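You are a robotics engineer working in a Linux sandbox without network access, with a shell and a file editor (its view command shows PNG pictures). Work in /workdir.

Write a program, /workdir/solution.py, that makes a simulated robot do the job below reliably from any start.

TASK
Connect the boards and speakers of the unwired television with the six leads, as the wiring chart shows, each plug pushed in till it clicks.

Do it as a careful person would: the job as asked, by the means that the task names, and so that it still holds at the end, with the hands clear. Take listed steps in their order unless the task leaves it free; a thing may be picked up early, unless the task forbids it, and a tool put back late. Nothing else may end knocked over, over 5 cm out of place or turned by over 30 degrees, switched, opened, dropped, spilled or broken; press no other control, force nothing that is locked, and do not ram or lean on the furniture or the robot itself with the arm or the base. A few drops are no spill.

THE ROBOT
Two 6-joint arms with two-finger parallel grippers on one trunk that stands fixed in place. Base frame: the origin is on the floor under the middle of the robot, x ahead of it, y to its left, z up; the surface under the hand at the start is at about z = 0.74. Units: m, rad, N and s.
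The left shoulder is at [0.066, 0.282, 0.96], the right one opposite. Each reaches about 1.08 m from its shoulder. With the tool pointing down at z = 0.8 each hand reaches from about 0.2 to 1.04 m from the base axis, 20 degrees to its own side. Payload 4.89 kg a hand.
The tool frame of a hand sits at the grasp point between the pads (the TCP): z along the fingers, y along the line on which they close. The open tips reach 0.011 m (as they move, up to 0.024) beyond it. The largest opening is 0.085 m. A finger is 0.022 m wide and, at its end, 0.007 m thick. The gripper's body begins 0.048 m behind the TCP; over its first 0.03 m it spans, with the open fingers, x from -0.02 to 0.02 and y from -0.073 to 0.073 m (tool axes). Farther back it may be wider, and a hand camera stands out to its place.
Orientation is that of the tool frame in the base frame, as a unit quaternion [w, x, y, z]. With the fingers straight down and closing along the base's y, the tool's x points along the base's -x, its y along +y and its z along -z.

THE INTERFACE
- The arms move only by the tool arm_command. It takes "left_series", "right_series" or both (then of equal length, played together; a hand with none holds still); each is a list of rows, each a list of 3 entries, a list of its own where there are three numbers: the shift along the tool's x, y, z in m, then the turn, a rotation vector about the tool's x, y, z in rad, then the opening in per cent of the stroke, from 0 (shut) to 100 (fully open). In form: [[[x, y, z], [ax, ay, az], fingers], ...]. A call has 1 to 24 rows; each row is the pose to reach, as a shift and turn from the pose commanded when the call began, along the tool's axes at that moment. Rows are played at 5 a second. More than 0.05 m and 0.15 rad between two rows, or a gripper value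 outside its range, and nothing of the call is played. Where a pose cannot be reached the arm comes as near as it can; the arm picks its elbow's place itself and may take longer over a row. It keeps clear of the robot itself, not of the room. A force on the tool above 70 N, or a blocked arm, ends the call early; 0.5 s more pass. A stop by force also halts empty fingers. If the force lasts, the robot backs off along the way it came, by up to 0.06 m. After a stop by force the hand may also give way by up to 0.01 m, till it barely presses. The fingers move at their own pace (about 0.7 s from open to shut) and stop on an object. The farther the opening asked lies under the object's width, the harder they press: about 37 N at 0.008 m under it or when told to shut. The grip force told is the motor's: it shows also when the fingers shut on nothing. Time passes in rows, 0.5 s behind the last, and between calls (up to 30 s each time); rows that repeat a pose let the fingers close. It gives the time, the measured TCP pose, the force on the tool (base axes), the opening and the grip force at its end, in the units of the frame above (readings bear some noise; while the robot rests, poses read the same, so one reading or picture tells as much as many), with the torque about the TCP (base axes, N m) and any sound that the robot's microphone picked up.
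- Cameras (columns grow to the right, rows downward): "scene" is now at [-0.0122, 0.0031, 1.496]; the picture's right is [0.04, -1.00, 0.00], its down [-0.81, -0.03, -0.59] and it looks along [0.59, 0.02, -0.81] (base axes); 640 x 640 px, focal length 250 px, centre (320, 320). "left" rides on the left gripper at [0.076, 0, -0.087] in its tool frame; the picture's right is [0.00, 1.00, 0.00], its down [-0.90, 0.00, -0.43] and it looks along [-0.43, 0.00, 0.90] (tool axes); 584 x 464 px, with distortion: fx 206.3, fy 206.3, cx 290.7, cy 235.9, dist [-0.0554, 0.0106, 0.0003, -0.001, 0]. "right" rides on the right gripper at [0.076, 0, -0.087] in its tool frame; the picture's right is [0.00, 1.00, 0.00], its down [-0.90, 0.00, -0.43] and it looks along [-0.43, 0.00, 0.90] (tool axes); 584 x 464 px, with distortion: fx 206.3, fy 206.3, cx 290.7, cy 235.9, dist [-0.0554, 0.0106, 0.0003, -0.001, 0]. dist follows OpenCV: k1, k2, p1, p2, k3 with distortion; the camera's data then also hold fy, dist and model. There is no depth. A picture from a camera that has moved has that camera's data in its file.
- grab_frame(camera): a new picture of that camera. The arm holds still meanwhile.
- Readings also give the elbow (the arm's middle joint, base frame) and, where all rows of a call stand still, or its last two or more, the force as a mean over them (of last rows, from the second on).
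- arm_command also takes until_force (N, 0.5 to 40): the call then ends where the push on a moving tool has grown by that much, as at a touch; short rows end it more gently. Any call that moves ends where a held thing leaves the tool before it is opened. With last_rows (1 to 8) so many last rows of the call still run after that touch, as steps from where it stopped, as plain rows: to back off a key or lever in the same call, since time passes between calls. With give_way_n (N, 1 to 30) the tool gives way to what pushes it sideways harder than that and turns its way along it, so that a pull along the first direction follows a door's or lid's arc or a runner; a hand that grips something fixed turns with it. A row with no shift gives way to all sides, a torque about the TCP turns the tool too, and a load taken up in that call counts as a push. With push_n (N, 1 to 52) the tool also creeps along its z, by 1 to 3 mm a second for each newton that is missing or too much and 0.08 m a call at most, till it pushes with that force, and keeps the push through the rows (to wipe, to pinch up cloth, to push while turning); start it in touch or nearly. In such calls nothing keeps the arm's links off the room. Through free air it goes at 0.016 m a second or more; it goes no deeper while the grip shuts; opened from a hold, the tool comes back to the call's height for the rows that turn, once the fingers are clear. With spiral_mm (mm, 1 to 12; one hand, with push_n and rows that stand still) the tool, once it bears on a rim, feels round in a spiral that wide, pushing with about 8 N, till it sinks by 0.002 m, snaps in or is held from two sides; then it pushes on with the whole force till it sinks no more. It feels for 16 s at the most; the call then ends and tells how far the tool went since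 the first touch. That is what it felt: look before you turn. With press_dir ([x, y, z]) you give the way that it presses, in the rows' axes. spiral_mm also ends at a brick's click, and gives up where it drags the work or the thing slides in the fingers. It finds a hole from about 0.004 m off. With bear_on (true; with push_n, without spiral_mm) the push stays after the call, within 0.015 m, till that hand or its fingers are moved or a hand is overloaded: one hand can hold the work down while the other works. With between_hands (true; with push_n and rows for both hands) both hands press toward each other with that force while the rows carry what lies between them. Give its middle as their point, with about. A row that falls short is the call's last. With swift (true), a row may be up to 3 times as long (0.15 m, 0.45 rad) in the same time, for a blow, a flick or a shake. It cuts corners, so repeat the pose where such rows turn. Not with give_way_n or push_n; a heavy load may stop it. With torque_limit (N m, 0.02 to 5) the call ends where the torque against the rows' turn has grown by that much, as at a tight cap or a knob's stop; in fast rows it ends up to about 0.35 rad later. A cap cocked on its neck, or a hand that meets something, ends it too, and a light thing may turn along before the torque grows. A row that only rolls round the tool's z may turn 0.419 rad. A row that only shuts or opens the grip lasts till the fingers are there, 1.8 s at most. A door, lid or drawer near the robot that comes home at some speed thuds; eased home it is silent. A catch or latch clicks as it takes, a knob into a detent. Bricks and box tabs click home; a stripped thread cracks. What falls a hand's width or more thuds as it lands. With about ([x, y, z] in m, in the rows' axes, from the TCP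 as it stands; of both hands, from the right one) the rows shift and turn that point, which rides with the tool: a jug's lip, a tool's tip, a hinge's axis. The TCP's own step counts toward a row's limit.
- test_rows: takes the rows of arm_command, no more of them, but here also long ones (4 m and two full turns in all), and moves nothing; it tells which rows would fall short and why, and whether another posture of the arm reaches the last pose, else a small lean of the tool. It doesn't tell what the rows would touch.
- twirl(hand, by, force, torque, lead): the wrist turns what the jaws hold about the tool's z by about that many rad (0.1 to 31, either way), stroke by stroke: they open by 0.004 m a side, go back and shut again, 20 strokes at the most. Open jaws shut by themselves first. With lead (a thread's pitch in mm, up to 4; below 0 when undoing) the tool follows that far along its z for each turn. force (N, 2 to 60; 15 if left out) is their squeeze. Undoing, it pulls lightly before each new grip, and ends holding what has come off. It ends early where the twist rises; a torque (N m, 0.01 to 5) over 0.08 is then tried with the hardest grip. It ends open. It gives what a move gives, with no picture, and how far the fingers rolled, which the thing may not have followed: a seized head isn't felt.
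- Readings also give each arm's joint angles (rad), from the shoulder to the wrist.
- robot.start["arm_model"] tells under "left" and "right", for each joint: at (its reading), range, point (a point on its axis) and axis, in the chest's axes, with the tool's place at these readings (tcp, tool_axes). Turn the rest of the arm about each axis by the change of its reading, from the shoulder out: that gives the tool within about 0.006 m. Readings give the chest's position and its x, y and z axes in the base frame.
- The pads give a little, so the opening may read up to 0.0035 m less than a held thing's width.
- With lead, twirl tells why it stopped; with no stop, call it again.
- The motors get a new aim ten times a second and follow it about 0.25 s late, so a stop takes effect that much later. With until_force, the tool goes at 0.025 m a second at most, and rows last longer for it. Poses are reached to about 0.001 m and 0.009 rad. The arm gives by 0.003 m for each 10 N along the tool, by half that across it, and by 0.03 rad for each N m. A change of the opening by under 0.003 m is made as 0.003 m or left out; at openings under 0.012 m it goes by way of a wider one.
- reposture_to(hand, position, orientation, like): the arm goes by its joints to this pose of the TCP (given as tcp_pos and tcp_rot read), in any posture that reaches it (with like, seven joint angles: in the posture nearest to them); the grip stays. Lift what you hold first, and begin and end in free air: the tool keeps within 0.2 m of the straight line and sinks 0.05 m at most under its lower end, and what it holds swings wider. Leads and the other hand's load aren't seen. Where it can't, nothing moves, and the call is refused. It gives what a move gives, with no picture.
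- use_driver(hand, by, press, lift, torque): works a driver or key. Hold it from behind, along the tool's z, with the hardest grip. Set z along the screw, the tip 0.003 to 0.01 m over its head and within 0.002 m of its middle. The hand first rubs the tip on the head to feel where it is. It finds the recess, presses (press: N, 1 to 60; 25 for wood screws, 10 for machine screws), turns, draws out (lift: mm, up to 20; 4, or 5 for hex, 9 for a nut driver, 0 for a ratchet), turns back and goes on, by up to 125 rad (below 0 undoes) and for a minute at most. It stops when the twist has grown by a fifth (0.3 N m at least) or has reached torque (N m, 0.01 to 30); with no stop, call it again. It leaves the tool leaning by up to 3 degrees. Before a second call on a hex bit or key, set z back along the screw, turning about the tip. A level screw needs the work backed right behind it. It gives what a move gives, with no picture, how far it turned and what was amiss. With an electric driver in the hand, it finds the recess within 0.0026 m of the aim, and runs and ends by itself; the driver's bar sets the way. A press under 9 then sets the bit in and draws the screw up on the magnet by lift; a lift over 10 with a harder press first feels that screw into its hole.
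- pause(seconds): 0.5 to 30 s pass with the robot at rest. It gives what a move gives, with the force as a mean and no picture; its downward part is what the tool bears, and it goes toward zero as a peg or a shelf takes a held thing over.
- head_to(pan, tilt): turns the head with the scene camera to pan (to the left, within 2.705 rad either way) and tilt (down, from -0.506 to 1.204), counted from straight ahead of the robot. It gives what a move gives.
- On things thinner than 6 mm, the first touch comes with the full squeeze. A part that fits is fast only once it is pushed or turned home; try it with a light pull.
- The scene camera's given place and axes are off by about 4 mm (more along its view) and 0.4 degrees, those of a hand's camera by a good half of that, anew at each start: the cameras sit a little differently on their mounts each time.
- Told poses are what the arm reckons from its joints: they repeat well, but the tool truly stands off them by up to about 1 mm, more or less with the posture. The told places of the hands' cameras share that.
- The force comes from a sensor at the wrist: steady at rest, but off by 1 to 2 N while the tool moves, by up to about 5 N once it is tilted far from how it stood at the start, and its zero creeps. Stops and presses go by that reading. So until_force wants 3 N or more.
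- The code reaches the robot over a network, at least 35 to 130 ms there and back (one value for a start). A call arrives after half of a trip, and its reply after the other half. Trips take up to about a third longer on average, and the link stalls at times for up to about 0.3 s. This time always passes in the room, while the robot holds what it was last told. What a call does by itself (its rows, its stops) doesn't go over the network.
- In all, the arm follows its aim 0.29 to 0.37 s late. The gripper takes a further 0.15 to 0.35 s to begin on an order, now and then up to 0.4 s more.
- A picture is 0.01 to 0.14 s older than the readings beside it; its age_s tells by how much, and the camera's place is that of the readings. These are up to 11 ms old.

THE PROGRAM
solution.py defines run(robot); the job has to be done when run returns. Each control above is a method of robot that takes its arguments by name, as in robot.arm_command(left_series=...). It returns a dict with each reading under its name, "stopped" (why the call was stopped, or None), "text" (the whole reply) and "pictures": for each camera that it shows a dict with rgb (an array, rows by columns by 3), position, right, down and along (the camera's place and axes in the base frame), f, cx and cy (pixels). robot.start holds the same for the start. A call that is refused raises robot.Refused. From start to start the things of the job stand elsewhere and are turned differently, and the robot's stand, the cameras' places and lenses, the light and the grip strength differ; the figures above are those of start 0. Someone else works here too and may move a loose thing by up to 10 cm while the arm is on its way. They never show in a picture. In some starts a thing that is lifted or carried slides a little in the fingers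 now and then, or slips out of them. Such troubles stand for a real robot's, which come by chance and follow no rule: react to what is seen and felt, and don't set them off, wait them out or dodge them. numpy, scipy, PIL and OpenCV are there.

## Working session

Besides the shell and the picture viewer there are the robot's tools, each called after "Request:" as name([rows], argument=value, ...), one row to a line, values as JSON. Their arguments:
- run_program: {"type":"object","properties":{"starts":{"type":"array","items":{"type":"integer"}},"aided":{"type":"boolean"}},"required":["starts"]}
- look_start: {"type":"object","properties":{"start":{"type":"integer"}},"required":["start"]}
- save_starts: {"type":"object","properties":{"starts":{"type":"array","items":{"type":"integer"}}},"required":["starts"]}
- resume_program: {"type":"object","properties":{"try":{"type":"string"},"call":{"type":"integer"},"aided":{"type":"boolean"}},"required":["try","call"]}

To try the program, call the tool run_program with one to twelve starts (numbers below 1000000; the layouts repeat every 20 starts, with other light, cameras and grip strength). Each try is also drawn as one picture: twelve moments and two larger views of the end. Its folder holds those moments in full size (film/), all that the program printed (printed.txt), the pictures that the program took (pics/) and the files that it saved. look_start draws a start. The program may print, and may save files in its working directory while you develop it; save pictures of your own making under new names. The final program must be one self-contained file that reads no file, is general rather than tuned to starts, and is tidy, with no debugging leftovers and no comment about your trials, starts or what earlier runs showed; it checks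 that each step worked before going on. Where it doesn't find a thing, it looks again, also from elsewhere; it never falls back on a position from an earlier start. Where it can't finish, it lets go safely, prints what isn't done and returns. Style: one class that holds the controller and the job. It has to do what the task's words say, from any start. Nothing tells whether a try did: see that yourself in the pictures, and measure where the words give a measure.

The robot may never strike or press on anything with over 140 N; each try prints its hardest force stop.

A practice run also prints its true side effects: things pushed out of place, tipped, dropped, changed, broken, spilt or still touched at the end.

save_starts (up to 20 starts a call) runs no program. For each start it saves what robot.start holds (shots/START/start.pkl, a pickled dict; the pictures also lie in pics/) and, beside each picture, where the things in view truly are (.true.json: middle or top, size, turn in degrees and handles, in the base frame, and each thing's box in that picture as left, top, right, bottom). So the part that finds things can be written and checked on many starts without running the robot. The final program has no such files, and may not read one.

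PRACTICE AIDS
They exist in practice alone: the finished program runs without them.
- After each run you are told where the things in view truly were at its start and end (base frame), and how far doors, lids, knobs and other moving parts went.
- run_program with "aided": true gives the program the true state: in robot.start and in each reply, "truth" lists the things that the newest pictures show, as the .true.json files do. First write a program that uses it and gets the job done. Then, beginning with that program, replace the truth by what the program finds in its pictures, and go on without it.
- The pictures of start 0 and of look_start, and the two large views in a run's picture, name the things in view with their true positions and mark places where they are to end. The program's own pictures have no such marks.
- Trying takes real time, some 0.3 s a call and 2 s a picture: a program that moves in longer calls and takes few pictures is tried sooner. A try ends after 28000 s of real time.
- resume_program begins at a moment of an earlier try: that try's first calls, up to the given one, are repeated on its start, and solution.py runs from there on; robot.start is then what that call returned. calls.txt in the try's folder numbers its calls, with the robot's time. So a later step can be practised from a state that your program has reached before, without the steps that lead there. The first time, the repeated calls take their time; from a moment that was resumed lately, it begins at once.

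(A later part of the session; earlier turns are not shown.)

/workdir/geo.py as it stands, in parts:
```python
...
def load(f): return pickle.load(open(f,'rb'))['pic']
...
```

```bash
cd /workdir && ls && cat src/a_head.py && cat src/b_vision.py
```

```text
ba.py
base.py
cal0.npy
fitsock.py
geo.py
ik.py
mont.py
pics
runs
shots
show.py
solution.py
src
start0
t.py
t2.py
t3.py
t4.py
t5.py
v
vis.py
"""Wires the television: six leads, twelve plugs, each pushed home till it clicks.

Plugs, sockets, the set and the fingers are modelled as coloured boxes and found by
comparing the colour steps across their edges with the pictures. Poses are 4x4 matrices
in metres. A plug's frame sits in the front face of its body, x along the nose and z
through the crimps; it equals the frame of its socket when the plug is home.
"""
from functools import lru_cache
from types import SimpleNamespace

import cv2
import numpy as np
from scipy.spatial.transform import Rotation

MM = 0.001
DEG = np.pi / 180

# Heights over the table (mm) of the surfaces on which a plug can lie, and of the socket axes.
MAT, CHASSIS, BOARD, SOCKET_AXIS = 8, 23, 33, 37.7
TABLE_Z = 0.74

# Socket mouths in the set's frame: x, y (mm) and the heading (degrees) in which a plug enters.
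SOCKETS = {
    "source board": (117, 40, 0),
    "main PANEL": (92, -75, -90),
    "main SUPPLY": (48, -75, -90),
    "main KEYS": (7, -75, -90),
    "main LEFT": (-30, -75, -90),
    "main RIGHT": (-64, -75, -90),
    "right speaker": (-120, -75, -90),
    "key board": (-114, 20, 180),
    "left speaker": (-98, 135, 180),
    "LED board": (-58, 190, 90),
    "power, LED outlet": (14, 125, 90),
    "power, supply outlet": (62, 125, 90),
}

# The wiring chart. Width and length are in mm. The first socket is plugged first; the free
# plug is meanwhile laid down at `rest` (x, y in mm, heading in degrees, in the set's frame).
LEADS = {
    "green": SimpleNamespace(width=11, length=150, sockets=("main RIGHT", "right speaker"), rest=(-64, 100, 90)),
    "yellow": SimpleNamespace(width=15, length=190, sockets=("LED board", "power, LED outlet"), rest=(-25, -22, -70)),
    "blue": SimpleNamespace(width=11, length=254, sockets=("left speaker", "main LEFT"), rest=(95, -20, -60)),
    "grey": SimpleNamespace(width=19, length=195, sockets=("key board", "main KEYS"), rest=(100, 30, 10)),
    "white": SimpleNamespace(width=27, length=170, sockets=("source board", "main PANEL"), rest=(-75, 55, 170)),
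    "red": SimpleNamespace(width=23, length=216, sockets=("power, supply outlet", "main SUPPLY"), rest=(62, -118, -90)),
}

COLOURS = {
    "plastic": (205, 198, 192), "crimps": (140, 135, 132), "socket": (205, 195, 180), "slot": (85, 78, 68),
    "red": (160, 48, 45), "yellow": (180, 145, 40), "green": (45, 120, 62), "blue": (40, 58, 135),
    "grey": (105, 105, 103), "white": (200, 198, 194), "steel": (165, 162, 172), "board": (70, 115, 68),
    "paper board": (145, 115, 65), "pale board": (160, 155, 152), "black": (38, 38, 40),
    "pad": (30, 30, 31), "finger": (70, 70, 72),
}
TEXTURED = ("crimps", "slot", "board", "paper board")


def frame(xyz=(0, 0, 0), yaw=0.0, pitch=0.0, roll=0.0):
    pose = np.eye(4)
    pose[:3, :3] = Rotation.from_euler("ZYX", [yaw, pitch, roll]).as_matrix()
    pose[:3, 3] = xyz
    return pose


def angles(pose):
    """Yaw, pitch and roll of a pose."""
    return (np.arctan2(pose[1, 0], pose[0, 0]), -np.arcsin(np.clip(pose[2, 0], -1, 1)),
            np.arctan2(pose[2, 1], pose[2, 2]))


def shifted(pose, shift):
    moved = pose.copy()
    moved[:3, 3] += shift
    return moved


def apply(pose, points):
    return np.asarray(points) @ pose[:3, :3].T + pose[:3, 3]


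def wrap(angle):
    return (angle + np.pi) % (2 * np.pi) - np.pi


def distance(a, b):
    return np.linalg.norm(a[:3, 3] - b[:3, 3])


# A model is a list of boxes: (colour, x from, x to, y from, y to, z from, z to), in mm.

def plug_model(colour):
    half = LEADS[colour].width / 2
    return [("plastic", -14, 0, -half, half, -4.5, 4.5),
            ("plastic", 0, 5.8, 2 - half, half - 2, -2.7, 2.7),
            (colour, -13.6, -10.7, -half - 0.1, half + 0.1, -4.6, 4.6),
            ("crimps", -7.8, -2.3, 3.9 - half, half - 3.9, 4.4, 4.55),
            (colour, -24, -14, -0.9 - half / 12, 0.9 + half / 12, -1.4, 1.4)]


def socket_model(name):
    half = next(lead.width for lead in LEADS.values() if name in lead.sockets) / 2 + 0.1
    return [("socket", 0, 8.4, -half, half, 3.2, 4.7), ("slot", 0, 6.4, -1.3, 1.3, 4.6, 4.75)]


def socket_frame(name):
    x, y, heading = SOCKETS[name]
    return frame(np.array([x, y, SOCKET_AXIS]) * MM, heading * DEG)


def set_model():
    boxes = [("steel", -140, 143, -240, 240, 20, CHASSIS), ("board", -81, 109, -230, -75, 31.4, BOARD),
             ("paper board", -11, 89, 125, 230, 31.4, BOARD), ("pale board", -76, -40, 190, 232, 31.4, BOARD),
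             ("board", -139, -114, -8, 48, 31.4, BOARD), ("black", -136, -111, 92, 178, CHASSIS, 45),
             ("black", -136, -111, -178, -92, CHASSIS, 45), ("black", -111, -98, 124, 146, CHASSIS, BOARD),
             ("black", -131, -109, -92, -75, CHASSIS, BOARD), ("black", 121, 143, -150, 150, CHASSIS, 25),
             ("black", 117, 128, 21, 59, CHASSIS, BOARD), ("black", 20, 46, -178, -152, BOARD, 43)]
    for name in SOCKETS:
        for colour, *span in socket_model(name):
            ends = apply(socket_frame(name), np.reshape(span, (3, 2)).T * MM) / MM
            boxes.append((colour, *np.sort(ends, axis=0).T.ravel()))
    return boxes


def finger_model():
    """The wide open fingers in the tool's frame."""
    boxes = []
    for side in (-1, 1):
        boxes += [("pad", -10.6, 10.8, *sorted((side * 42.7, side * 44.3)), -24.8, 9.8),
                  ("finger", -10.8, 11, *sorted((side * 44.3, side * 49.6)), -25, 10),
                  ("pad", -9, 8, *sorted((side * 46, side * 56)), -50, -2)]
    return boxes


def edge_pairs(model, eye, gap, count):
    """Pairs of points, `gap` apart as seen from `eye`, with the colour step expected between them."""
    rng = np.random.default_rng(0)
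    spans = np.array([box[1:] for box in model], float).reshape(-1, 3, 2) * MM
    names = [box[0] for box in model]
    tries = count * 30
    picked = spans[rng.integers(len(model), size=tries)]
    middles = rng.uniform(picked[..., 0] - gap, picked[..., 1] + gap)
    across = np.cross(middles - eye, rng.normal(size=(tries, 3)))
    across *= gap / 2 / np.linalg.norm(across, axis=1, keepdims=True)
    rays = np.stack([middles + across, middles - across]) - eye
    crossings = (spans - eye[:, None]) / rays[:, :, None, :, None]
    entries = crossings.min(-1)
    depths = np.where(entries.max(-1) < crossings.max(-1).min(-1), entries.max(-1), np.inf)
    hit, box = np.isfinite(depths.min(-1)), depths.argmin(-1)
    face = np.take_along_axis(entries.argmax(-1), box[..., None], -1)[..., 0]
    shade = np.log(np.array([COLOURS[name] for name in names]) + 10.0)[box]
    step = shade[0] - shade[1]
    plain = ~np.isin(names, TEXTURED)[box[0]]
    kinds = [hit[0] & ~hit[1], hit.all(0) & (np.linalg.norm(step, axis=1) > 0.2),
             hit.all(0) & (box[0] == box[1]) & (face[0] == face[1]) & plain]
    edges = np.r_[np.flatnonzero(kinds[0]), np.flatnonzero(kinds[1])[::2]]
    edges, flats = rng.permutation(edges)[:count], np.flatnonzero(kinds[2])[:count // 3]
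    keep = np.r_[edges, flats]
    kind = np.argmax(kinds, axis=0)[keep]
    step = np.where(kind[:, None] == 1, step[keep], shade[0, keep] - np.log(110.0))
    size = np.linalg.norm(step, axis=1)
    return SimpleNamespace(points=eye + rays[:, keep] * depths.min(-1).min(0)[keep, None], kind=kind,
                           way=np.float32(step / size[:, None]), size=np.float32(size),
                           weight=np.float32(np.where(kind == 2, -0.6 / max(len(flats), 1), 1 / len(edges))))


def agreement(step, kind, way, size):
    """How well seen colour steps fit an outline (kind 0), a known edge (1) or break a plain face (2)."""
    seen = np.sqrt(np.einsum("...i,...i", step, step))
    along = np.einsum("...i,...i", step, way)
    match = along - 0.6 * np.sqrt(np.maximum(seen ** 2 - along ** 2, 0))
    contrast = seen / (seen + 0.25)
    value = np.where(kind == 1, match / (np.abs(match) + 0.35 * size),
                     np.where((kind == 0) & (along < 0), 0.5 * contrast, contrast))
    return np.nan_to_num(value)


def pixels(view, local):
    """Pixel columns and rows of points given in the camera's frame."""
    depth = np.maximum(local[..., 2], 0.005)
    x, y = local[..., 0] / depth, local[..., 1] / depth
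    k1, k2, p1, p2, k3 = view.dist
    r2 = np.minimum(x * x + y * y, 4)
    radial = 1 + r2 * (k1 + r2 * (k2 + r2 * k3))
    return (np.float32(view.cx + view.fx * (x * radial + 2 * p1 * x * y + p2 * (r2 + 2 * x * x))),
            np.float32(view.cy + view.fy * (y * radial + p1 * (r2 + 2 * y * y) + 2 * p2 * x * y)))


def shades(view, local):
    """Log colours at a table of points in the camera's frame; NaN where nothing can be seen."""
    return cv2.remap(view.log, *pixels(view, local), cv2.INTER_LINEAR, borderValue=(np.nan,) * 3)


def make_view(picture, pose=None):
    """A picture with its camera's pose: the told one, unless a better one is given."""
    if pose is None:
        pose = np.eye(4)
        pose[:3] = np.column_stack([picture["right"], picture["down"], picture["along"], picture["position"]])
    smooth = cv2.GaussianBlur(np.float32(picture["rgb"]), (0, 0), 0.5)
    return SimpleNamespace(pose=pose, log=np.log(smooth + 10), fx=picture["f"],
                           fy=picture.get("fy", picture["f"]), cx=picture["cx"], cy=picture["cy"],
                           dist=[float(k) for k in picture.get("dist", [0] * 5)])


def blank_gripper(view, tool, opening):
    """Marks the pixels that the hand's own fingers and body cover."""
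    half, tip = opening / 2 / MM, fingertip(opening) / MM
    mask = np.zeros(view.log.shape[:2], np.uint8)
    parts = [[(11, half, half + 7.5, tip), (11, half, half + 7.5, tip - 38)],
             [(9, half + 3, half + 15, tip - 10), (13, half + 3, half + 22, tip - 38)],
             [(18, half + 1, half + 28, tip - 42), (24, 5, 76, -60)],
             [(20, 0, 73, -42), (40, 0, 73, -70)]]
    for side in (-1, 1):
        for part in parts:
            corners = [(x, side * y, z) for wide, *ys, z in part for x in (-wide, wide) for y in ys]
            outline = pixels(view, apply(np.linalg.inv(view.pose) @ tool, np.array(corners) * MM))
            cv2.fillConvexPoly(mask, cv2.convexHull(np.int32(np.round(np.column_stack(outline)))), 1)
    view.log[mask > 0] = np.nan


def fingertip(opening):
    """How far the fingertips reach beyond the TCP at this opening."""
    return np.sqrt(0.05715 ** 2 - (opening / 2 - 0.0049) ** 2) - 0.0327


def scan(view, model, middle, reach, starts, gap, keep, count=90):
    """Best places for a model within `reach` of `middle`, for each orientation and height in `starts`."""
    cell = gap / 2.5
    margin = int(max(abs(v) for box in model for v in box[1:]) * 1.3 * MM / cell) + 4
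    size = int(reach / cell) + margin
    ticks = np.arange(-size, size + 1) * cell
    best, chosen, flat = -1.0, 0, {}
    for index, start in enumerate(starts):
        top = max(apply(start, np.reshape(model[0][1:], (3, 2)).T * MM)[:, 2])
        if round(top, 4) not in flat:
            ground = np.stack(np.broadcast_arrays(ticks[:, None] + middle[0], ticks + middle[1], top), -1)
            flat[round(top, 4)] = shades(view, apply(np.linalg.inv(view.pose), ground))
        image = flat[round(top, 4)]
        pairs = cached_top_pairs(tuple(model), round(angles(start)[2], 2), gap, count)
        points, sight = apply(start, pairs.points), np.append(middle, top) - view.pose[:3, 3]
        cells = np.round((points - (points[..., 2:] - top) * sight / sight[2])[..., :2] / cell)
        cells = np.clip(cells, -margin, margin).astype(int) + margin
        span = 2 * (size - margin)
        total = 0
        for k, ((i, j), (m, n)) in enumerate(zip(*cells)):
            step = image[i:i + span:2, j:j + span:2] - image[m:m + span:2, n:n + span:2]
            total = total + pairs.weight[k] * agreement(step, pairs.kind[k], pairs.way[k], pairs.size[k])
        chosen, best = np.where(total > best, index, chosen), np.maximum(total, best)
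    best = np.float32(best)
    peaks = np.argwhere(best == cv2.dilate(best, np.ones((5, 5))))
    peaks = sorted(map(tuple, peaks), key=lambda peak: -best[peak])[:keep]
    return [(float(best[i, j]), shifted(starts[chosen[i, j]], [middle[0] + ticks[margin + 2 * i],
                                                               middle[1] + ticks[margin + 2 * j], 0]))
            for i, j in peaks]


@lru_cache(maxsize=None)
def cached_top_pairs(model, roll, gap, count):
    return edge_pairs(model, 3.0 * np.array([0.001, np.sin(roll) + 0.001, np.cos(roll)]), gap, count)


def fit(views, model, start, spread, gap, count=250, rounds=10, pull=0.002):
    """Refines a pose; `spread` holds the doubt along (mm) and about (degrees) its own axes."""
    rng = np.random.default_rng(1)
    spread = np.array(spread) * np.repeat([MM, DEG], 3)
    to_camera = [np.linalg.inv(view.pose) @ start for view in views]
    pairs = [edge_pairs(model, np.linalg.inv(relative)[:3, 3], gap, count) for relative in to_camera]

    def poses_and_scores(samples):
        moves = np.tile(np.eye(4), (len(samples), 1, 1))
        moves[:, :3, :3] = Rotation.from_rotvec(samples[:, 3:] * spread[3:]).as_matrix()
        moves[:, :3, 3] = samples[:, :3] * spread[:3]
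        total = 0
        for view, relative, pair in zip(views, to_camera, pairs):
            placed = np.float32(relative @ moves)
            local = np.float32(pair.points.reshape(-1, 3)) @ placed[:, :3, :3].swapaxes(1, 2) + placed[:, None, :3, 3]
            near, far = np.split(shades(view, local), 2, axis=1)
            total = total + agreement(near - far, pair.kind, pair.way, pair.size) @ pair.weight
        return start @ moves, total / len(views)

    mean, scatter = np.zeros(6), np.diag(1.0 * (spread > 0))
    for _ in range(rounds):
        samples = rng.multivariate_normal(mean, scatter, 40 * np.count_nonzero(spread))
        scores = poses_and_scores(samples)[1] - pull * (samples ** 2).sum(1)
        elite = samples[np.argsort(-scores)[:len(samples) // 8]]
        mean, scatter = elite.mean(0), 0.75 * np.cov(elite.T) + 0.25 * scatter
    poses, scores = poses_and_scores(mean[None])
    return float(scores[0]), poses[0]
```

```bash
cd /workdir && cat vis.py base.py ik.py t4.py show.py; cat solution.py | head -120; ls runs runs/*
```

```text
import pickle,json,time,glob,sys
exec(open('/workdir/src/a_head.py').read()+open('/workdir/src/b_vision.py').read())
def toolpose(r,h):
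    q=r[h+'_tcp_rot']; T=np.eye(4); T[:3,:3]=Rotation.from_quat([q[1],q[2],q[3],q[0]]).as_matrix(); T[:3,3]=r[h+'_tcp_pos']; return T
def draw(im,view,model,pose,sc,org=(0,0),col=(255,0,255)):
    for b in model:
        s=np.reshape(b[1:],(3,2))*MM
        C=np.array([[s[0,i],s[1,j],s[2,k]] for i in(0,1) for j in(0,1) for k in(0,1)])
        u=(np.column_stack(pixels(view,apply(np.linalg.inv(view.pose)@pose,C)))-org+0.5)*sc
        for a,c in [(1,3),(3,7),(7,5),(5,1)]:
            cv2.line(im,tuple(np.int32(u[a]*16)),tuple(np.int32(u[c]*16)),col,1,cv2.LINE_AA,4)
def crop(rgb,view,model,pose,half=30,sc=4):
    u=np.int32(np.ravel(pixels(view,apply(np.linalg.inv(view.pose)@pose,[[0,0,0]]))))-half
    o=cv2.warpAffine(rgb,np.float32([[sc,0,-(u[0]-0.5)*sc-0.5],[0,sc,-(u[1]-0.5)*sc-0.5]]),(2*half*sc,)*2,flags=cv2.INTER_CUBIC)
    draw(o,view,model,pose,sc,u); return o
def tile(ims,cols,f='/workdir/v/a.png'):
    ims=list(ims)
    while len(ims)%cols: ims.append(np.zeros_like(ims[0]))
    cv2.imwrite(f,np.vstack([np.hstack(ims[i:i+cols]) for i in range(0,len(ims),cols)])[:,:,::-1])
import numpy as np, cv2, pickle, time
from scipy.spatial.transform import Rotation as Rot
def quat_mat(q): return Rot.from_quat([q[1],q[2],q[3],q[0]]).as_matrix()
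def down(yaw=0.0, pitch=0.0):
    R0=np.diag([-1.0,1.0,-1.0])
    return Rot.from_euler('z',yaw).as_matrix()@Rot.from_euler('y',pitch).as_matrix()@R0
class Bot:
    def __init__(s,robot):
        s.r=robot; s.last=robot.start
        s.p={h:np.array(robot.start[h+'_tcp_pos']) for h in('left','right')}
        s.R={h:quat_mat(robot.start[h+'_tcp_rot']) for h in('left','right')}
        s.g={h:100.0 for h in('left','right')}
        s.n=0
    def move(s,h,p=None,R=None,g=None,step=0.045,ang=0.14,hold=0,**kw):
        p=s.p[h] if p is None else np.array(p,float); R=s.R[h] if R is None else R
        if g is not None: s.g[h]=g
        while True:
            d=s.R[h].T@(p-s.p[h]); w=Rot.from_matrix(s.R[h].T@R).as_rotvec()
            n=max(1,int(np.ceil(max(np.linalg.norm(d)/step,np.linalg.norm(w)/ang))))
            m=min(n,24-hold)
            rows=[[list(d*(i+1)/n),list(w*(i+1)/n),s.g[h]] for i in range(m)]
            if m==n: rows+=[rows[-1]]*hold
            o=s.r.arm_command(**{h+'_series':rows},**kw); s.last=o
            s.p[h]=s.p[h]+s.R[h]@d*m/n; s.R[h]=s.R[h]@Rot.from_rotvec(w*m/n).as_matrix()
            if o['stopped']:
                print('STOPPED',o['stopped']); s.p[h]=np.array(o[h+'_tcp_pos']); s.R[h]=quat_mat(o[h+'_tcp_rot']); return o
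            if m==n: return o
    def shot(s,c,name):
        o=s.r.grab_frame(camera=c); p=o['pictures'][c]
        pickle.dump({'pic':p,'read':{k:v for k,v in s.last.items() if k!='pictures'}},open(name+'.pkl','wb'))
        return p
def tool(head,lean):
    return Rot.from_euler('z',np.radians(head)).as_matrix()@Rot.from_euler('y',-np.radians(lean)).as_matrix()@np.diag([1.,-1,-1])
def brief(o,h='left'):
    extra=[l for l in o['text'].split('\n') if not l.startswith(('left_','right_','chest','head','clock','left joints','right joints','truth'))]
    return '%.1f %s %s F%s T%s w%.4f f%.0f %s'%(o['clock'],o[h+'_tcp_pos'],o[h+'_tcp_rot'],o[h+'_force'],o[h+'_wrist_torque'],o[h+'_grip_width'],o[h+'_finger_force'],str(extra)[:300])
def plugs(o,c):
    return [(t['centre'],t.get('yaw'),t.get('tilt'),t.get('foot_top_z')) for t in o.get('truth',[]) if t['name']==c+' lead plug']
import numpy as np,pickle,json
from scipy.spatial.transform import Rotation as Rot
d=pickle.load(open('shots/0/start.pkl','rb'))
def fk(m,q):
    R=np.eye(3);t=np.zeros(3);J=[]
    for a,p,dq in zip(np.array(m['axis']),np.array(m['point']),q-np.array(m['at'])):
        J.append((R@p+t,R@a))
        r=Rot.from_rotvec(a*dq).as_matrix(); t=t+R@(p-r@p); R=R@r
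    tcp=R@m['tcp']+t
    return tcp+[0,0,0.96],R@np.array(m['tool_axes']).T,np.array([np.r_[np.cross(a,tcp-p),a] for p,a in J]).T,[p+[0,0,0.96] for p,a in J]
def ik(h,p,R):
    m=d['arm_model'][h];q=np.array(m['at'])
    for i in range(60):
        t,r,J,_=fk(m,q); e=np.r_[p-t,Rot.from_matrix(R@r.T).as_rotvec()]
        if np.abs(e).max()<1e-4: return q
        dq=J.T@np.linalg.solve(J@J.T+1e-4*np.eye(6),e); q=q+dq/max(1,np.abs(dq).max()/0.4)
    return None
def tool(head,lean):
    return Rot.from_euler('z',head).as_matrix()@Rot.from_euler('y',-lean).as_matrix()@np.diag([1.,-1,-1])
S=dict(panel=(92,-75,-90),supply=(48,-75,-90),keysm=(7,-75,-90),leftm=(-30,-75,-90),rightm=(-64,-75,-90),rspk=(-120,-75,-90),keys=(-114,20,180),lspk=(-98,135,180),led=(-58,190,90),pow2=(14,125,90),pow1=(62,125,90),source=(117,40,0))
if __name__=='__main__':
    TV={}
    for s in range(20):
        for c in ['left','scene','right']:
            for t in json.load(open(f'shots/{s}/pics/000_{c}.true.json'))['things']:
                if t['name']=='red lead': TV[s]=(round(t['centre'][0]+0.0046,3),round(t['centre'][1]-0.29,3))
    print(TV)
    for tv in [(0.845,0.03),(0.845,0.08),(0.795,0.23),(0.645,0.23),(0.645,0.08)]:
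        print(tv)
        for n,(x,y,h) in S.items():
            h=np.radians(h);p=np.array([tv[0]+x/1000-0.018*np.cos(h),tv[1]+y/1000-0.018*np.sin(h),0.775]);row=''
            for hand in ['left','right']:
                for lean in [-20,0,15,30]:
                    R=tool(h,np.radians(lean)); q=ik(hand,p-R[:,2]*0.023,R)
                    row+='     --    ' if q is None else ' %4.2f/%5.2f'%(q[3],(q[6]+np.pi)%(2*np.pi)-np.pi)
                row+=' |'
            print('%7s'%n,row)
from vis import *
ims=[]
for s in range(20):
    st=pickle.load(open(f'shots/{s}/start.pkl','rb')); row='%2d'%s
    v=make_view(st['pictures']['scene']); t0=time.time()
    r=scan(v,set_model(),(0.72,0.1),0.35,[frame((0,0,TABLE_Z),a*DEG) for a in range(-24,25,4)],20*MM,3,count=240)
    f=[fit([v],set_model(),b,(8,8,0,0,0,3),8*MM,count=600) for a,b in r]
    print(row,' TV',[(round(a,2),np.round(b[:2,3],3),round(angles(b)[0]/DEG)) for a,b in r[:2]+f[:2]],'%.1fs'%(time.time()-t0))
    if s==18:
        im=cv2.resize(st['pictures']['scene']['rgb'][200:400,180:460],None,fx=5,fy=5); draw(im,v,set_model(),f[0][1],5,(180,200)); tile([im],1)
import sys,pickle,cv2,numpy as np
out=sys.argv[1]; sc=float(sys.argv[2]); cols=int(sys.argv[3]); ims=[]
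for f in sys.argv[4:]:
    if f.endswith('.pkl'): im=pickle.load(open(f,'rb'))['pic']['rgb'][:,:,::-1]
    else: im=cv2.imread(f)
    im=cv2.resize(np.ascontiguousarray(im),None,fx=sc,fy=sc,interpolation=cv2.INTER_CUBIC)
    cv2.putText(im,f.split('/')[-1],(5,15),0,0.5,(0,255,255),1)
    ims.append(im)
H=max(i.shape[0] for i in ims);W=max(i.shape[1] for i in ims)
ims=[np.pad(i,((0,H-i.shape[0]),(0,W-i.shape[1]),(0,0))) for i in ims]
while len(ims)%cols: ims.append(np.zeros_like(ims[0]))
cv2.imwrite(out,np.vstack([np.hstack(ims[i:i+cols]) for i in range(0,len(ims),cols)]))
import numpy as np, cv2, pickle, time
from scipy.spatial.transform import Rotation as Rot
def quat_mat(q): return Rot.from_quat([q[1],q[2],q[3],q[0]]).as_matrix()
def down(yaw=0.0, pitch=0.0):
    R0=np.diag([-1.0,1.0,-1.0])
    return Rot.from_euler('z',yaw).as_matrix()@Rot.from_euler('y',pitch).as_matrix()@R0
class Bot:
    def __init__(s,robot):
        s.r=robot; s.last=robot.start
        s.p={h:np.array(robot.start[h+'_tcp_pos']) for h in('left','right')}
        s.R={h:quat_mat(robot.start[h+'_tcp_rot']) for h in('left','right')}
        s.g={h:100.0 for h in('left','right')}
        s.n=0
    def move(s,h,p=None,R=None,g=None,step=0.045,ang=0.14,hold=0,**kw):
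        p=s.p[h] if p is None else np.array(p,float); R=s.R[h] if R is None else R
        if g is not None: s.g[h]=g
        while True:
            d=s.R[h].T@(p-s.p[h]); w=Rot.from_matrix(s.R[h].T@R).as_rotvec()
            n=max(1,int(np.ceil(max(np.linalg.norm(d)/step,np.linalg.norm(w)/ang))))
            m=min(n,24-hold)
            rows=[[list(d*(i+1)/n),list(w*(i+1)/n),s.g[h]] for i in range(m)]
            if m==n: rows+=[rows[-1]]*hold
            o=s.r.arm_command(**{h+'_series':rows},**kw); s.last=o
            s.p[h]=s.p[h]+s.R[h]@d*m/n; s.R[h]=s.R[h]@Rot.from_rotvec(w*m/n).as_matrix()
            if o['stopped']:
                print('STOPPED',o['stopped']); s.p[h]=np.array(o[h+'_tcp_pos']); s.R[h]=quat_mat(o[h+'_tcp_rot']); return o
            if m==n: return o
    def shot(s,c,name):
        o=s.r.grab_frame(camera=c); p=o['pictures'][c]
        pickle.dump({'pic':p,'read':{k:v for k,v in s.last.items() if k!='pictures'}},open(name+'.pkl','wb'))
        return p
def tool(head,lean):
    return Rot.from_euler('z',np.radians(head)).as_matrix()@Rot.from_euler('y',-np.radians(lean)).as_matrix()@np.diag([1.,-1,-1])
def brief(o,h='left'):
    extra=[l for l in o['text'].split('\n') if not l.startswith(('left_','right_','chest','head','clock','left joints','right joints','truth'))]
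    return '%.1f %s %s F%s T%s w%.4f f%.0f %s'%(o['clock'],o[h+'_tcp_pos'],o[h+'_tcp_rot'],o[h+'_force'],o[h+'_wrist_torque'],o[h+'_grip_width'],o[h+'_finger_force'],str(extra)[:300])
def plugs(o,c):
    return [(t['centre'],t.get('yaw'),t.get('tilt'),t.get('foot_top_z')) for t in o.get('truth',[]) if t['name']==c+' lead plug']
def run(robot):
    b=Bot(robot); h='left'
    b.move('right',[0.55,-0.2,0.98],down(np.radians(90),np.radians(-50)))
    b.move(h,[0.60,0.45,0.80],tool(180,0),g=27,hold=2)
    print(brief(b.move(h,[0.60,0.45,0.776],hold=2)))
    print('touch',brief(b.move(h,[0.60,0.45,0.768],step=0.0004,until_force=3)))
    print(brief(robot.pause(seconds=0.5)))
    b.move(h,[0.60,0.45,0.80])
    b.move(h,[0.531,0.42,0.80],g=45,hold=2)
    print(brief(b.move(h,[0.531,0.42,0.7735],step=0.02,hold=2)))
    b.shot(h,'pre')
    print('grip',brief(b.move(h,g=0)))
    b.shot(h,'grip')
    print(brief(b.move(h,[0.531,0.42,0.80],step=0.01,hold=2)))
    b.shot(h,'lift')
    for i,(x,z) in enumerate([(0.55,0.88),(0.62,0.97),(0.66,1.05)]):
        print(brief(b.move(h,[x,0.42,z],step=0.02,hold=2)))
        o=robot.grab_frame(camera='right'); print(plugs(o,'red'))
    print(brief(b.move(h,[0.68,0.22,1.05],tool(90,0),step=0.02,hold=2)))
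    o=robot.grab_frame(camera='right'); print(plugs(o,'red'))
    o=robot.grab_frame(camera='scene'); print(plugs(o,'red'))
    for y,z in [(0.10,1.02),(0.12,0.95),(0.19,0.87),(0.22,0.82)]:
        print(brief(b.move(h,[0.7066,y,z],step=0.02,hold=2)))
        o=robot.grab_frame(camera='scene'); print(plugs(o,'red'))
    z=0.7735+0.0252
    print(brief(b.move(h,[0.7066,0.255-0.013-0.009,z],step=0.01,hold=2)))
    for i in range(3):
        e=np.array([0.7066,0.233,z])-b.last['left_tcp_pos']
        print(brief(b.move(h,b.p[h]+e,hold=2)))
    b.shot(h,'ins0')
    for i in range(14):
        print(i,brief(b.move(h,b.p[h]+[0,0.001,0],hold=2)))
        if b.last['left_force'][1]<-25: break
    b.shot(h,'ins1')
    b.move(h,b.p[h]+[0,-0.002,0],hold=2)
    print(brief(b.move(h,g=45)))
    b.move(h,b.p[h]+[0,0,0.1],hold=2)
    o=robot.grab_frame(camera='left'); print(plugs(o,'red'))
runs:
002_start1
003_start0
004_start0
005_start0
006_start0

runs/002_start1:
pics

runs/003_start0:
c0.pkl
c1.pkl
c2.pkl
c3.pkl
c4.pkl
c5.pkl
c6.pkl
calls.txt
chart1.pkl
chart2.pkl
film
film.png
pics
plug0.pkl
plug1.pkl
printed.txt
solution.py
top.pkl

runs/004_start0:
calls.txt
film
film.png
m0_0.pkl
m0_1.pkl
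m0_2.pkl
m0_3.pkl
m0_4.pkl
m0_5.pkl
m1_0.pkl
m1_1.pkl
m1_2.pkl
m1_3.pkl
m1_4.pkl
m1_5.pkl
m2_0.pkl
m2_1.pkl
m2_2.pkl
m2_3.pkl
m2_4.pkl
m2_5.pkl
p0.pkl
p1.pkl
p2.pkl
p3.pkl
pics
printed.txt
s0.pkl
s1.pkl
s2.pkl
s3.pkl
solution.py

runs/005_start0:
calls.txt
film
film.png
m0_0.pkl
m0_1.pkl
m0_2.pkl
m0_3.pkl
m0_4.pkl
m0_5.pkl
m1_0.pkl
m1_1.pkl
m1_2.pkl
m1_3.pkl
m1_4.pkl
m1_5.pkl
m2_0.pkl
m2_1.pkl
m2_2.pkl
m2_3.pkl
m2_4.pkl
m2_5.pkl
pics
printed.txt
q0.pkl
q1.pkl
q2.pkl
q3.pkl
s1.pkl
s2.pkl
s3.pkl
s4.pkl
solution.py

runs/006_start0:
calls.txt
film
film.png
grip.pkl
ins0.pkl
ins1.pkl
lift.pkl
pics
pre.pkl
printed.txt
solution.py
```

View /workdir/runs/006_start0/film.png

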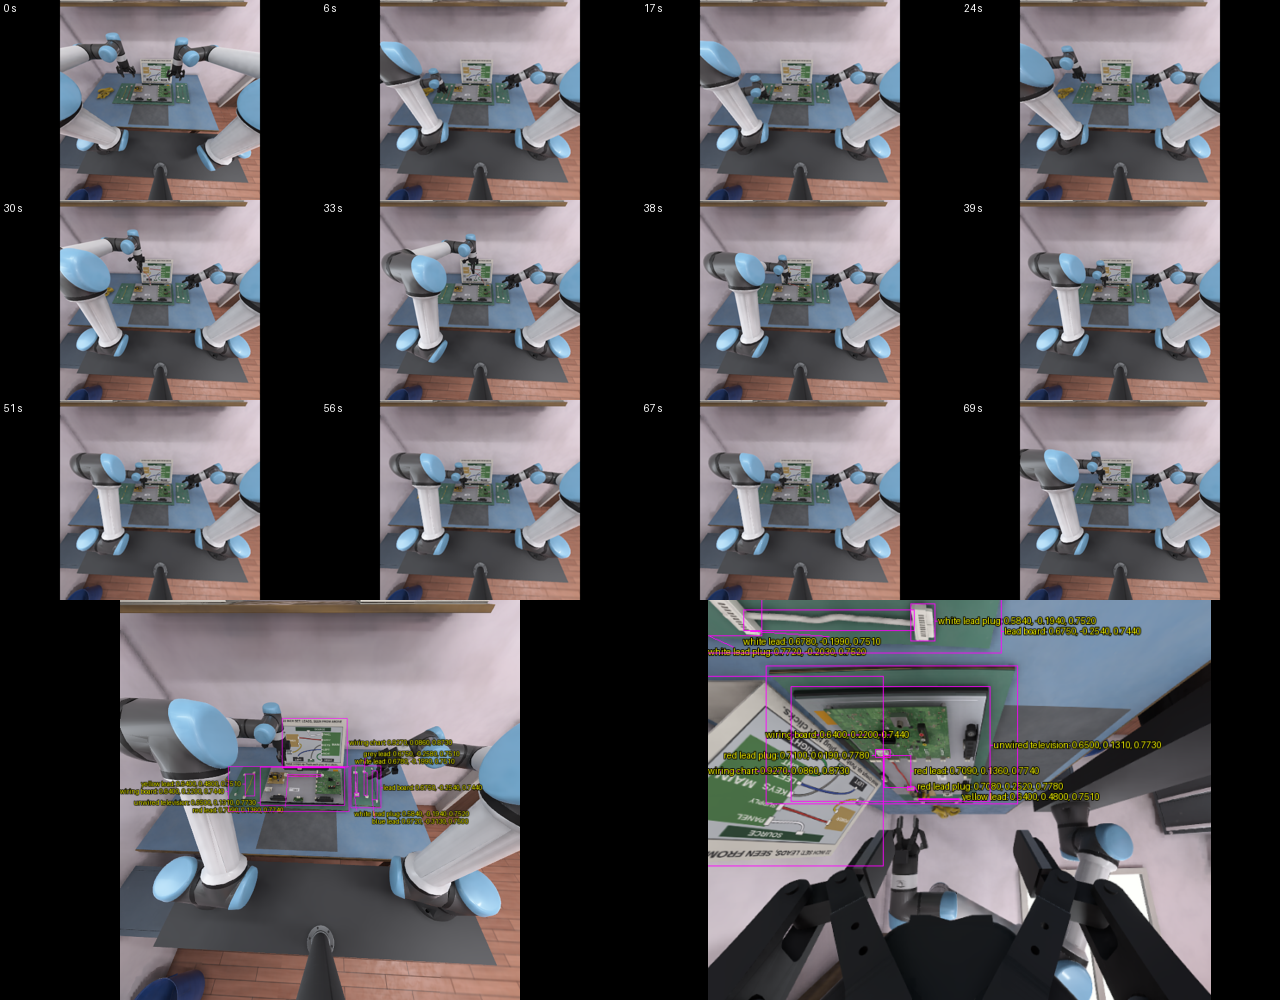

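```bash
cd /workdir && python3 show.py v/a.png 1.3 2 runs/003_start0/top.pkl runs/005_start0/q0.pkl runs/006_start0/pre.pkl runs/006_start0/ins0.pkl; cat runs/006_start0/printed.txt | cut -c1-260 | head -60; python3 -c "
import pickle
d=pickle.load(open('shots/0/start.pkl','rb'))
print(d['arm_model']); print(d.keys()); print({k:v for k,v in d['pictures']['left'].items() if k!='rgb'})"
```

```text
7.3 [0.5996, 0.4502, 0.776] [0.001, 0.0, 1.0, 0.0] F[-0.4, -0.4, 0.5] T[0.02, -0.05, -0.02] w0.0232 f0 []
STOPPED stopped in row 13 (left hand): the force on the tool changed by as much as was asked; the commanded pose now lies on the row's line, as far along as the tool got
touch 10.7 [0.5998, 0.4504, 0.7721] [0.001, 0.0, 1.0, 0.0] F[-0.8, -0.5, 0.5] T[0.05, -0.08, -0.01] w0.0232 f0 ["stopped in row 13 (left hand): the force on the tool changed by as much as was asked; the commanded pose now lies on the row's line, as far along a
11.8 [0.5998, 0.4504, 0.7721] [0.001, 0.0, 1.0, 0.0] F[-0.7, -0.5, 0.1] T[0.06, -0.08, 0.0] w0.0232 f0 []
15.8 [0.5309, 0.4196, 0.7732] [0.001, 0.0, 1.0, 0.0] F[-0.1, -1.0, 0.9] T[0.15, -0.01, -0.01] w0.0380 f0 []
grip 17.3 [0.5309, 0.4195, 0.7733] [0.001, 0.0, 1.0, 0.0] F[0.2, -1.4, 1.0] T[0.18, 0.02, -0.01] w0.0228 f37 []
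19.2 [0.531, 0.4195, 0.7995] [0.001, 0.0, 1.0, 0.0] F[-0.2, -0.2, -0.1] T[0.0, -0.01, -0.02] w0.0228 f37 []
21.4 [0.5506, 0.4198, 0.8799] [0.001, 0.0, 1.0, 0.0] F[-0.5, -1.0, 0.2] T[0.13, -0.05, 0.01] w0.0228 f38 []
[([0.543, 0.42, 0.859], -90.0, 90, [0.854, 0.864])]
23.9 [0.6203, 0.4197, 0.9701] [0.001, 0.0, 1.0, 0.0] F[-0.3, -0.6, -0.1] T[0.05, -0.04, -0.03] w0.0228 f36 []
[([0.613, 0.42, 0.949], -94.0, 90, [0.945, 0.954])]
26.2 [0.6608, 0.4192, 1.05] [0.001, 0.0, 1.0, 0.0] F[-0.4, -0.4, -0.4] T[0.03, -0.04, -0.02] w0.0228 f37 []
[([0.653, 0.419, 1.029], -94.0, 90, [1.025, 1.034])]
29.9 [0.681, 0.2192, 1.049] [0.001, 0.708, 0.706, -0.002] F[0.2, -0.8, 0.6] T[0.09, 0.04, -0.02] w0.0232 f36 []
[([0.681, 0.227, 1.028], -161.0, 90, [1.024, 1.033]), ([0.695, 0.147, 0.837], 94.0, 4, [0.826, 0.848])]
[([0.681, 0.227, 1.028], -161.0, 90, [1.024, 1.033]), ([0.694, 0.145, 0.837], 94.0, 4, [0.827, 0.848])]
32.8 [0.7068, 0.0997, 1.0198] [0.001, 0.707, 0.707, -0.002] F[0.5, -0.8, 0.1] T[0.1, 0.06, -0.01] w0.0232 f37 []
[([0.707, 0.107, 0.999], -159.0, 90, [0.995, 1.004]), ([0.716, -0.027, 0.827], 93.0, 20, [0.816, 0.839])]
34.9 [0.7072, 0.12, 0.9498] [0.001, 0.707, 0.707, -0.002] F[-0.4, -0.5, -0.3] T[0.07, -0.04, 0.0] w0.0232 f37 []
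[([0.707, 0.127, 0.929], -160.0, 90, [0.924, 0.933]), ([0.711, -0.007, 0.784], 94.0, 6, [0.773, 0.794])]
37.4 [0.7072, 0.1896, 0.8699] [0.001, 0.707, 0.707, -0.002] F[-0.1, -0.9, -0.4] T[0.12, -0.01, 0.01] w0.0232 f37 []
[([0.707, 0.197, 0.849], -160.0, 90, [0.845, 0.854]), ([0.711, -0.024, 0.779], 92.0, 74, [0.772, 0.786])]
39.3 [0.7067, 0.2195, 0.8193] [0.001, 0.707, 0.707, -0.002] F[-0.5, -0.6, -0.1] T[0.05, -0.06, 0.01] w0.0232 f37 []
[([0.707, 0.227, 0.799], -160.0, 90, [0.794, 0.803]), ([0.711, -0.004, 0.778], -89.0, 90, [0.774, 0.783])]
41.2 [0.7065, 0.2324, 0.7984] [0.001, 0.707, 0.707, -0.002] F[-0.6, -0.4, 0.3] T[0.03, -0.07, 0.01] w0.0232 f38 []
42.6 [0.7066, 0.2332, 0.7984] [0.001, 0.707, 0.707, -0.002] F[-0.3, -0.7, -0.1] T[0.06, -0.03, 0.02] w0.0232 f36 []
43.9 [0.7066, 0.2332, 0.7984] [0.001, 0.707, 0.707, -0.002] F[-0.4, -0.5, -0.1] T[0.03, -0.05, 0.02] w0.0232 f37 []
45.2 [0.7065, 0.2332, 0.7995] [0.001, 0.707, 0.707, -0.002] F[-0.1, -0.9, -0.1] T[0.11, 0.0, 0.01] w0.0232 f37 []
0 46.7 [0.7065, 0.2332, 0.7995] [0.001, 0.707, 0.707, -0.002] F[0.1, -0.7, -0.1] T[0.07, 0.02, 0.01] w0.0232 f37 []
1 48.0 [0.7063, 0.235, 0.7995] [0.001, 0.707, 0.707, -0.002] F[-0.3, -1.5, 0.1] T[0.17, -0.04, -0.01] w0.0232 f37 []
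2 49.4 [0.7074, 0.2361, 0.799] [0.001, 0.707, 0.707, -0.002] F[-0.5, -1.5, 0.0] T[0.13, -0.06, -0.01] w0.0232 f37 []
3 50.7 [0.7079, 0.2365, 0.799] [0.002, 0.708, 0.706, -0.002] F[1.0, -3.0, -0.2] T[0.07, -0.14, -0.03] w0.0232 f37 []
4 52.0 [0.7077, 0.2366, 0.799] [0.002, 0.708, 0.706, -0.002] F[2.5, -3.7, -0.5] T[0.03, -0.12, -0.04] w0.0232 f37 []
5 53.4 [0.7077, 0.2374, 0.7989] [0.003, 0.708, 0.706, -0.002] F[3.1, -5.3, -0.7] T[-0.01, -0.14, -0.04] w0.0232 f36 []
6 54.7 [0.7076, 0.2378, 0.7989] [0.003, 0.708, 0.706, -0.002] F[3.2, -6.2, -0.8] T[-0.02, -0.15, -0.06] w0.0228 f37 []
7 56.0 [0.7077, 0.2384, 0.7992] [0.004, 0.709, 0.705, -0.003] F[3.8, -8.0, -0.8] T[-0.02, -0.11, -0.06] w0.0228 f37 []
8 57.4 [0.7076, 0.2386, 0.7992] [0.004, 0.709, 0.705, -0.003] F[3.8, -9.0, -0.9] T[-0.06, -0.12, -0.05] w0.0228 f37 []
9 58.7 [0.7076, 0.2395, 0.799] [0.005, 0.709, 0.705, -0.004] F[4.4, -10.3, -1.1] T[-0.09, -0.07, -0.08] w0.0228 f37 []
10 60.0 [0.7075, 0.2403, 0.799] [0.005, 0.709, 0.705, -0.004] F[4.7, -11.0, -1.2] T[-0.14, -0.08, -0.08] w0.0228 f37 []
11 61.4 [0.7075, 0.2407, 0.7992] [0.006, 0.709, 0.705, -0.004] F[4.9, -13.1, -1.1] T[-0.23, -0.11, -0.09] w0.0228 f36 []
12 62.7 [0.7075, 0.241, 0.7992] [0.006, 0.709, 0.705, -0.006] F[2.1, -14.2, -0.6] T[-0.21, -0.02, -0.04] w0.0228 f38 []
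13 64.0 [0.7077, 0.2445, 0.7992] [0.004, 0.708, 0.706, -0.004] F[1.6, -9.4, -0.5] T[-0.16, -0.07, -0.05] w0.0228 f37 ['heard: snap']
67.5 [0.7076, 0.2445, 0.7991] [0.003, 0.708, 0.706, -0.002] F[0.0, -0.3, 0.5] T[0.04, 0.0, -0.03] w0.0388 f0 []
[([0.708, 0.252, 0.778], -99.0, 90, [0.774, 0.783]), ([0.71, 0.019, 0.778], -89.0, 92, [0.774, 0.783])]
{'left': {'at': [-0.04451, 0.02967, 0.0, 1.7551, 1.7846, 1.57062, -0.04468], 'range': [[-2.96706, 2.96706], [-1.65806, 1.95477], [0.0, 0.0], [0.03491, 2.86234], [-1.15192, 4.76475], [-2.96706, 2.96706], [-3.05433, 3.05433]], 'point': [[0.06, 0.42, 0.0], [0.0662, 0.2821, 0.0], [0.0662, 0.2821, 0.0], [0.0729, 0.4136, 0.4248], [0.4556, 0.4306, 0.3416], [0.4612, 0.3038, 0.3416], [0.5611, 0.3082, 0.2416]], 'axis': [[0.0, 0.0, -1.0], [-0.0446, 0.999, 0.0], [0.0, 0.0, 0.0], [-0.0446, 0.999, 0.0], [0.0446, -0.999, 0.0], [0.999, 0.0446, -0.0001], [0.0001, 0.0002, 1.0]], 'slides': [False, False, False, False, False, False, False], 'tcp': [0.5611, 0.3082, 0.0996], 'tool_axes': [[-1.0, 0.0001, 0.0001], [0.0001, 1.0, -0.0002], [-0.0001, -0.0002, -1.0]]}, 'right': {'at': [0.34086, 0.20455, 0.0, 1.59994, 1.80572, 1.57132, 0.34139], 'range': [[-2.96706, 2.96706], [-1.65806, 1.95477], [0.0, 0.0], [0.03491, 2.86234], [-1.15192, 4.76475], [-2.96706, 2.96706], [-3.05433, 3.05433]], 'point': [[0.06, -0.42, 0.0], [0.0139, -0.2899, 0.0], [0.0139, -0.2899, 0.0], [0.139, -0.3846, 0.4161], [0.4984, -0.2571, 0.3254], [0.456, -0.1374, 0.3254], [0.5504, -0.104, 0.2255]], 'axis': [[0.0, 0.0, 1.0], [-0.3342, 0.9425, 0.0], [0.0, 0.0, 0.0], [-0.3342, 0.9425, 0.0], [0.3342, -0.9425, 0.0], [-0.9425, -0.3342, -0.0012], [0.0013, 0.0, -1.0]], 'slides': [False, False, False, False, False, False, False], 'tcp': [0.5506, -0.104, 0.0834], 'tool_axes': [[-1.0, 0.0006, -0.0013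], [0.0006, 1.0, 0.0], [0.0013, 0.0, -1.0]]}}
dict_keys(['stopped', 'text', 'clock', 'left_tcp_pos', 'left_tcp_rot', 'left_force', 'left_wrist_torque', 'left_grip_width', 'left_finger_force', 'left_joint angles', 'left_elbow', 'right_tcp_pos', 'right_tcp_rot', 'right_force', 'right_wrist_torque', 'right_grip_width', 'right_finger_force', 'right_joint angles', 'right_elbow', 'chest position', 'chest axes', 'head pan, tilt', 'pictures', 'arm_model'])
{'position': array([0.4842, 0.3081, 1.1462]), 'right': array([6.e-04, 1.e+00, 4.e-04]), 'down': array([ 9.033e-01, -8.000e-04,  4.290e-01]), 'along': array([ 4.290e-01,  1.000e-04, -9.033e-01]), 'f': 206.3, 'cx': 290.7, 'cy': 235.9, 'fy': 206.3, 'dist': array([-0.0554,  0.0106,  0.0003, -0.001 ,  0.    ]), 'model': 'radial', 'age_s': 0.073}
```

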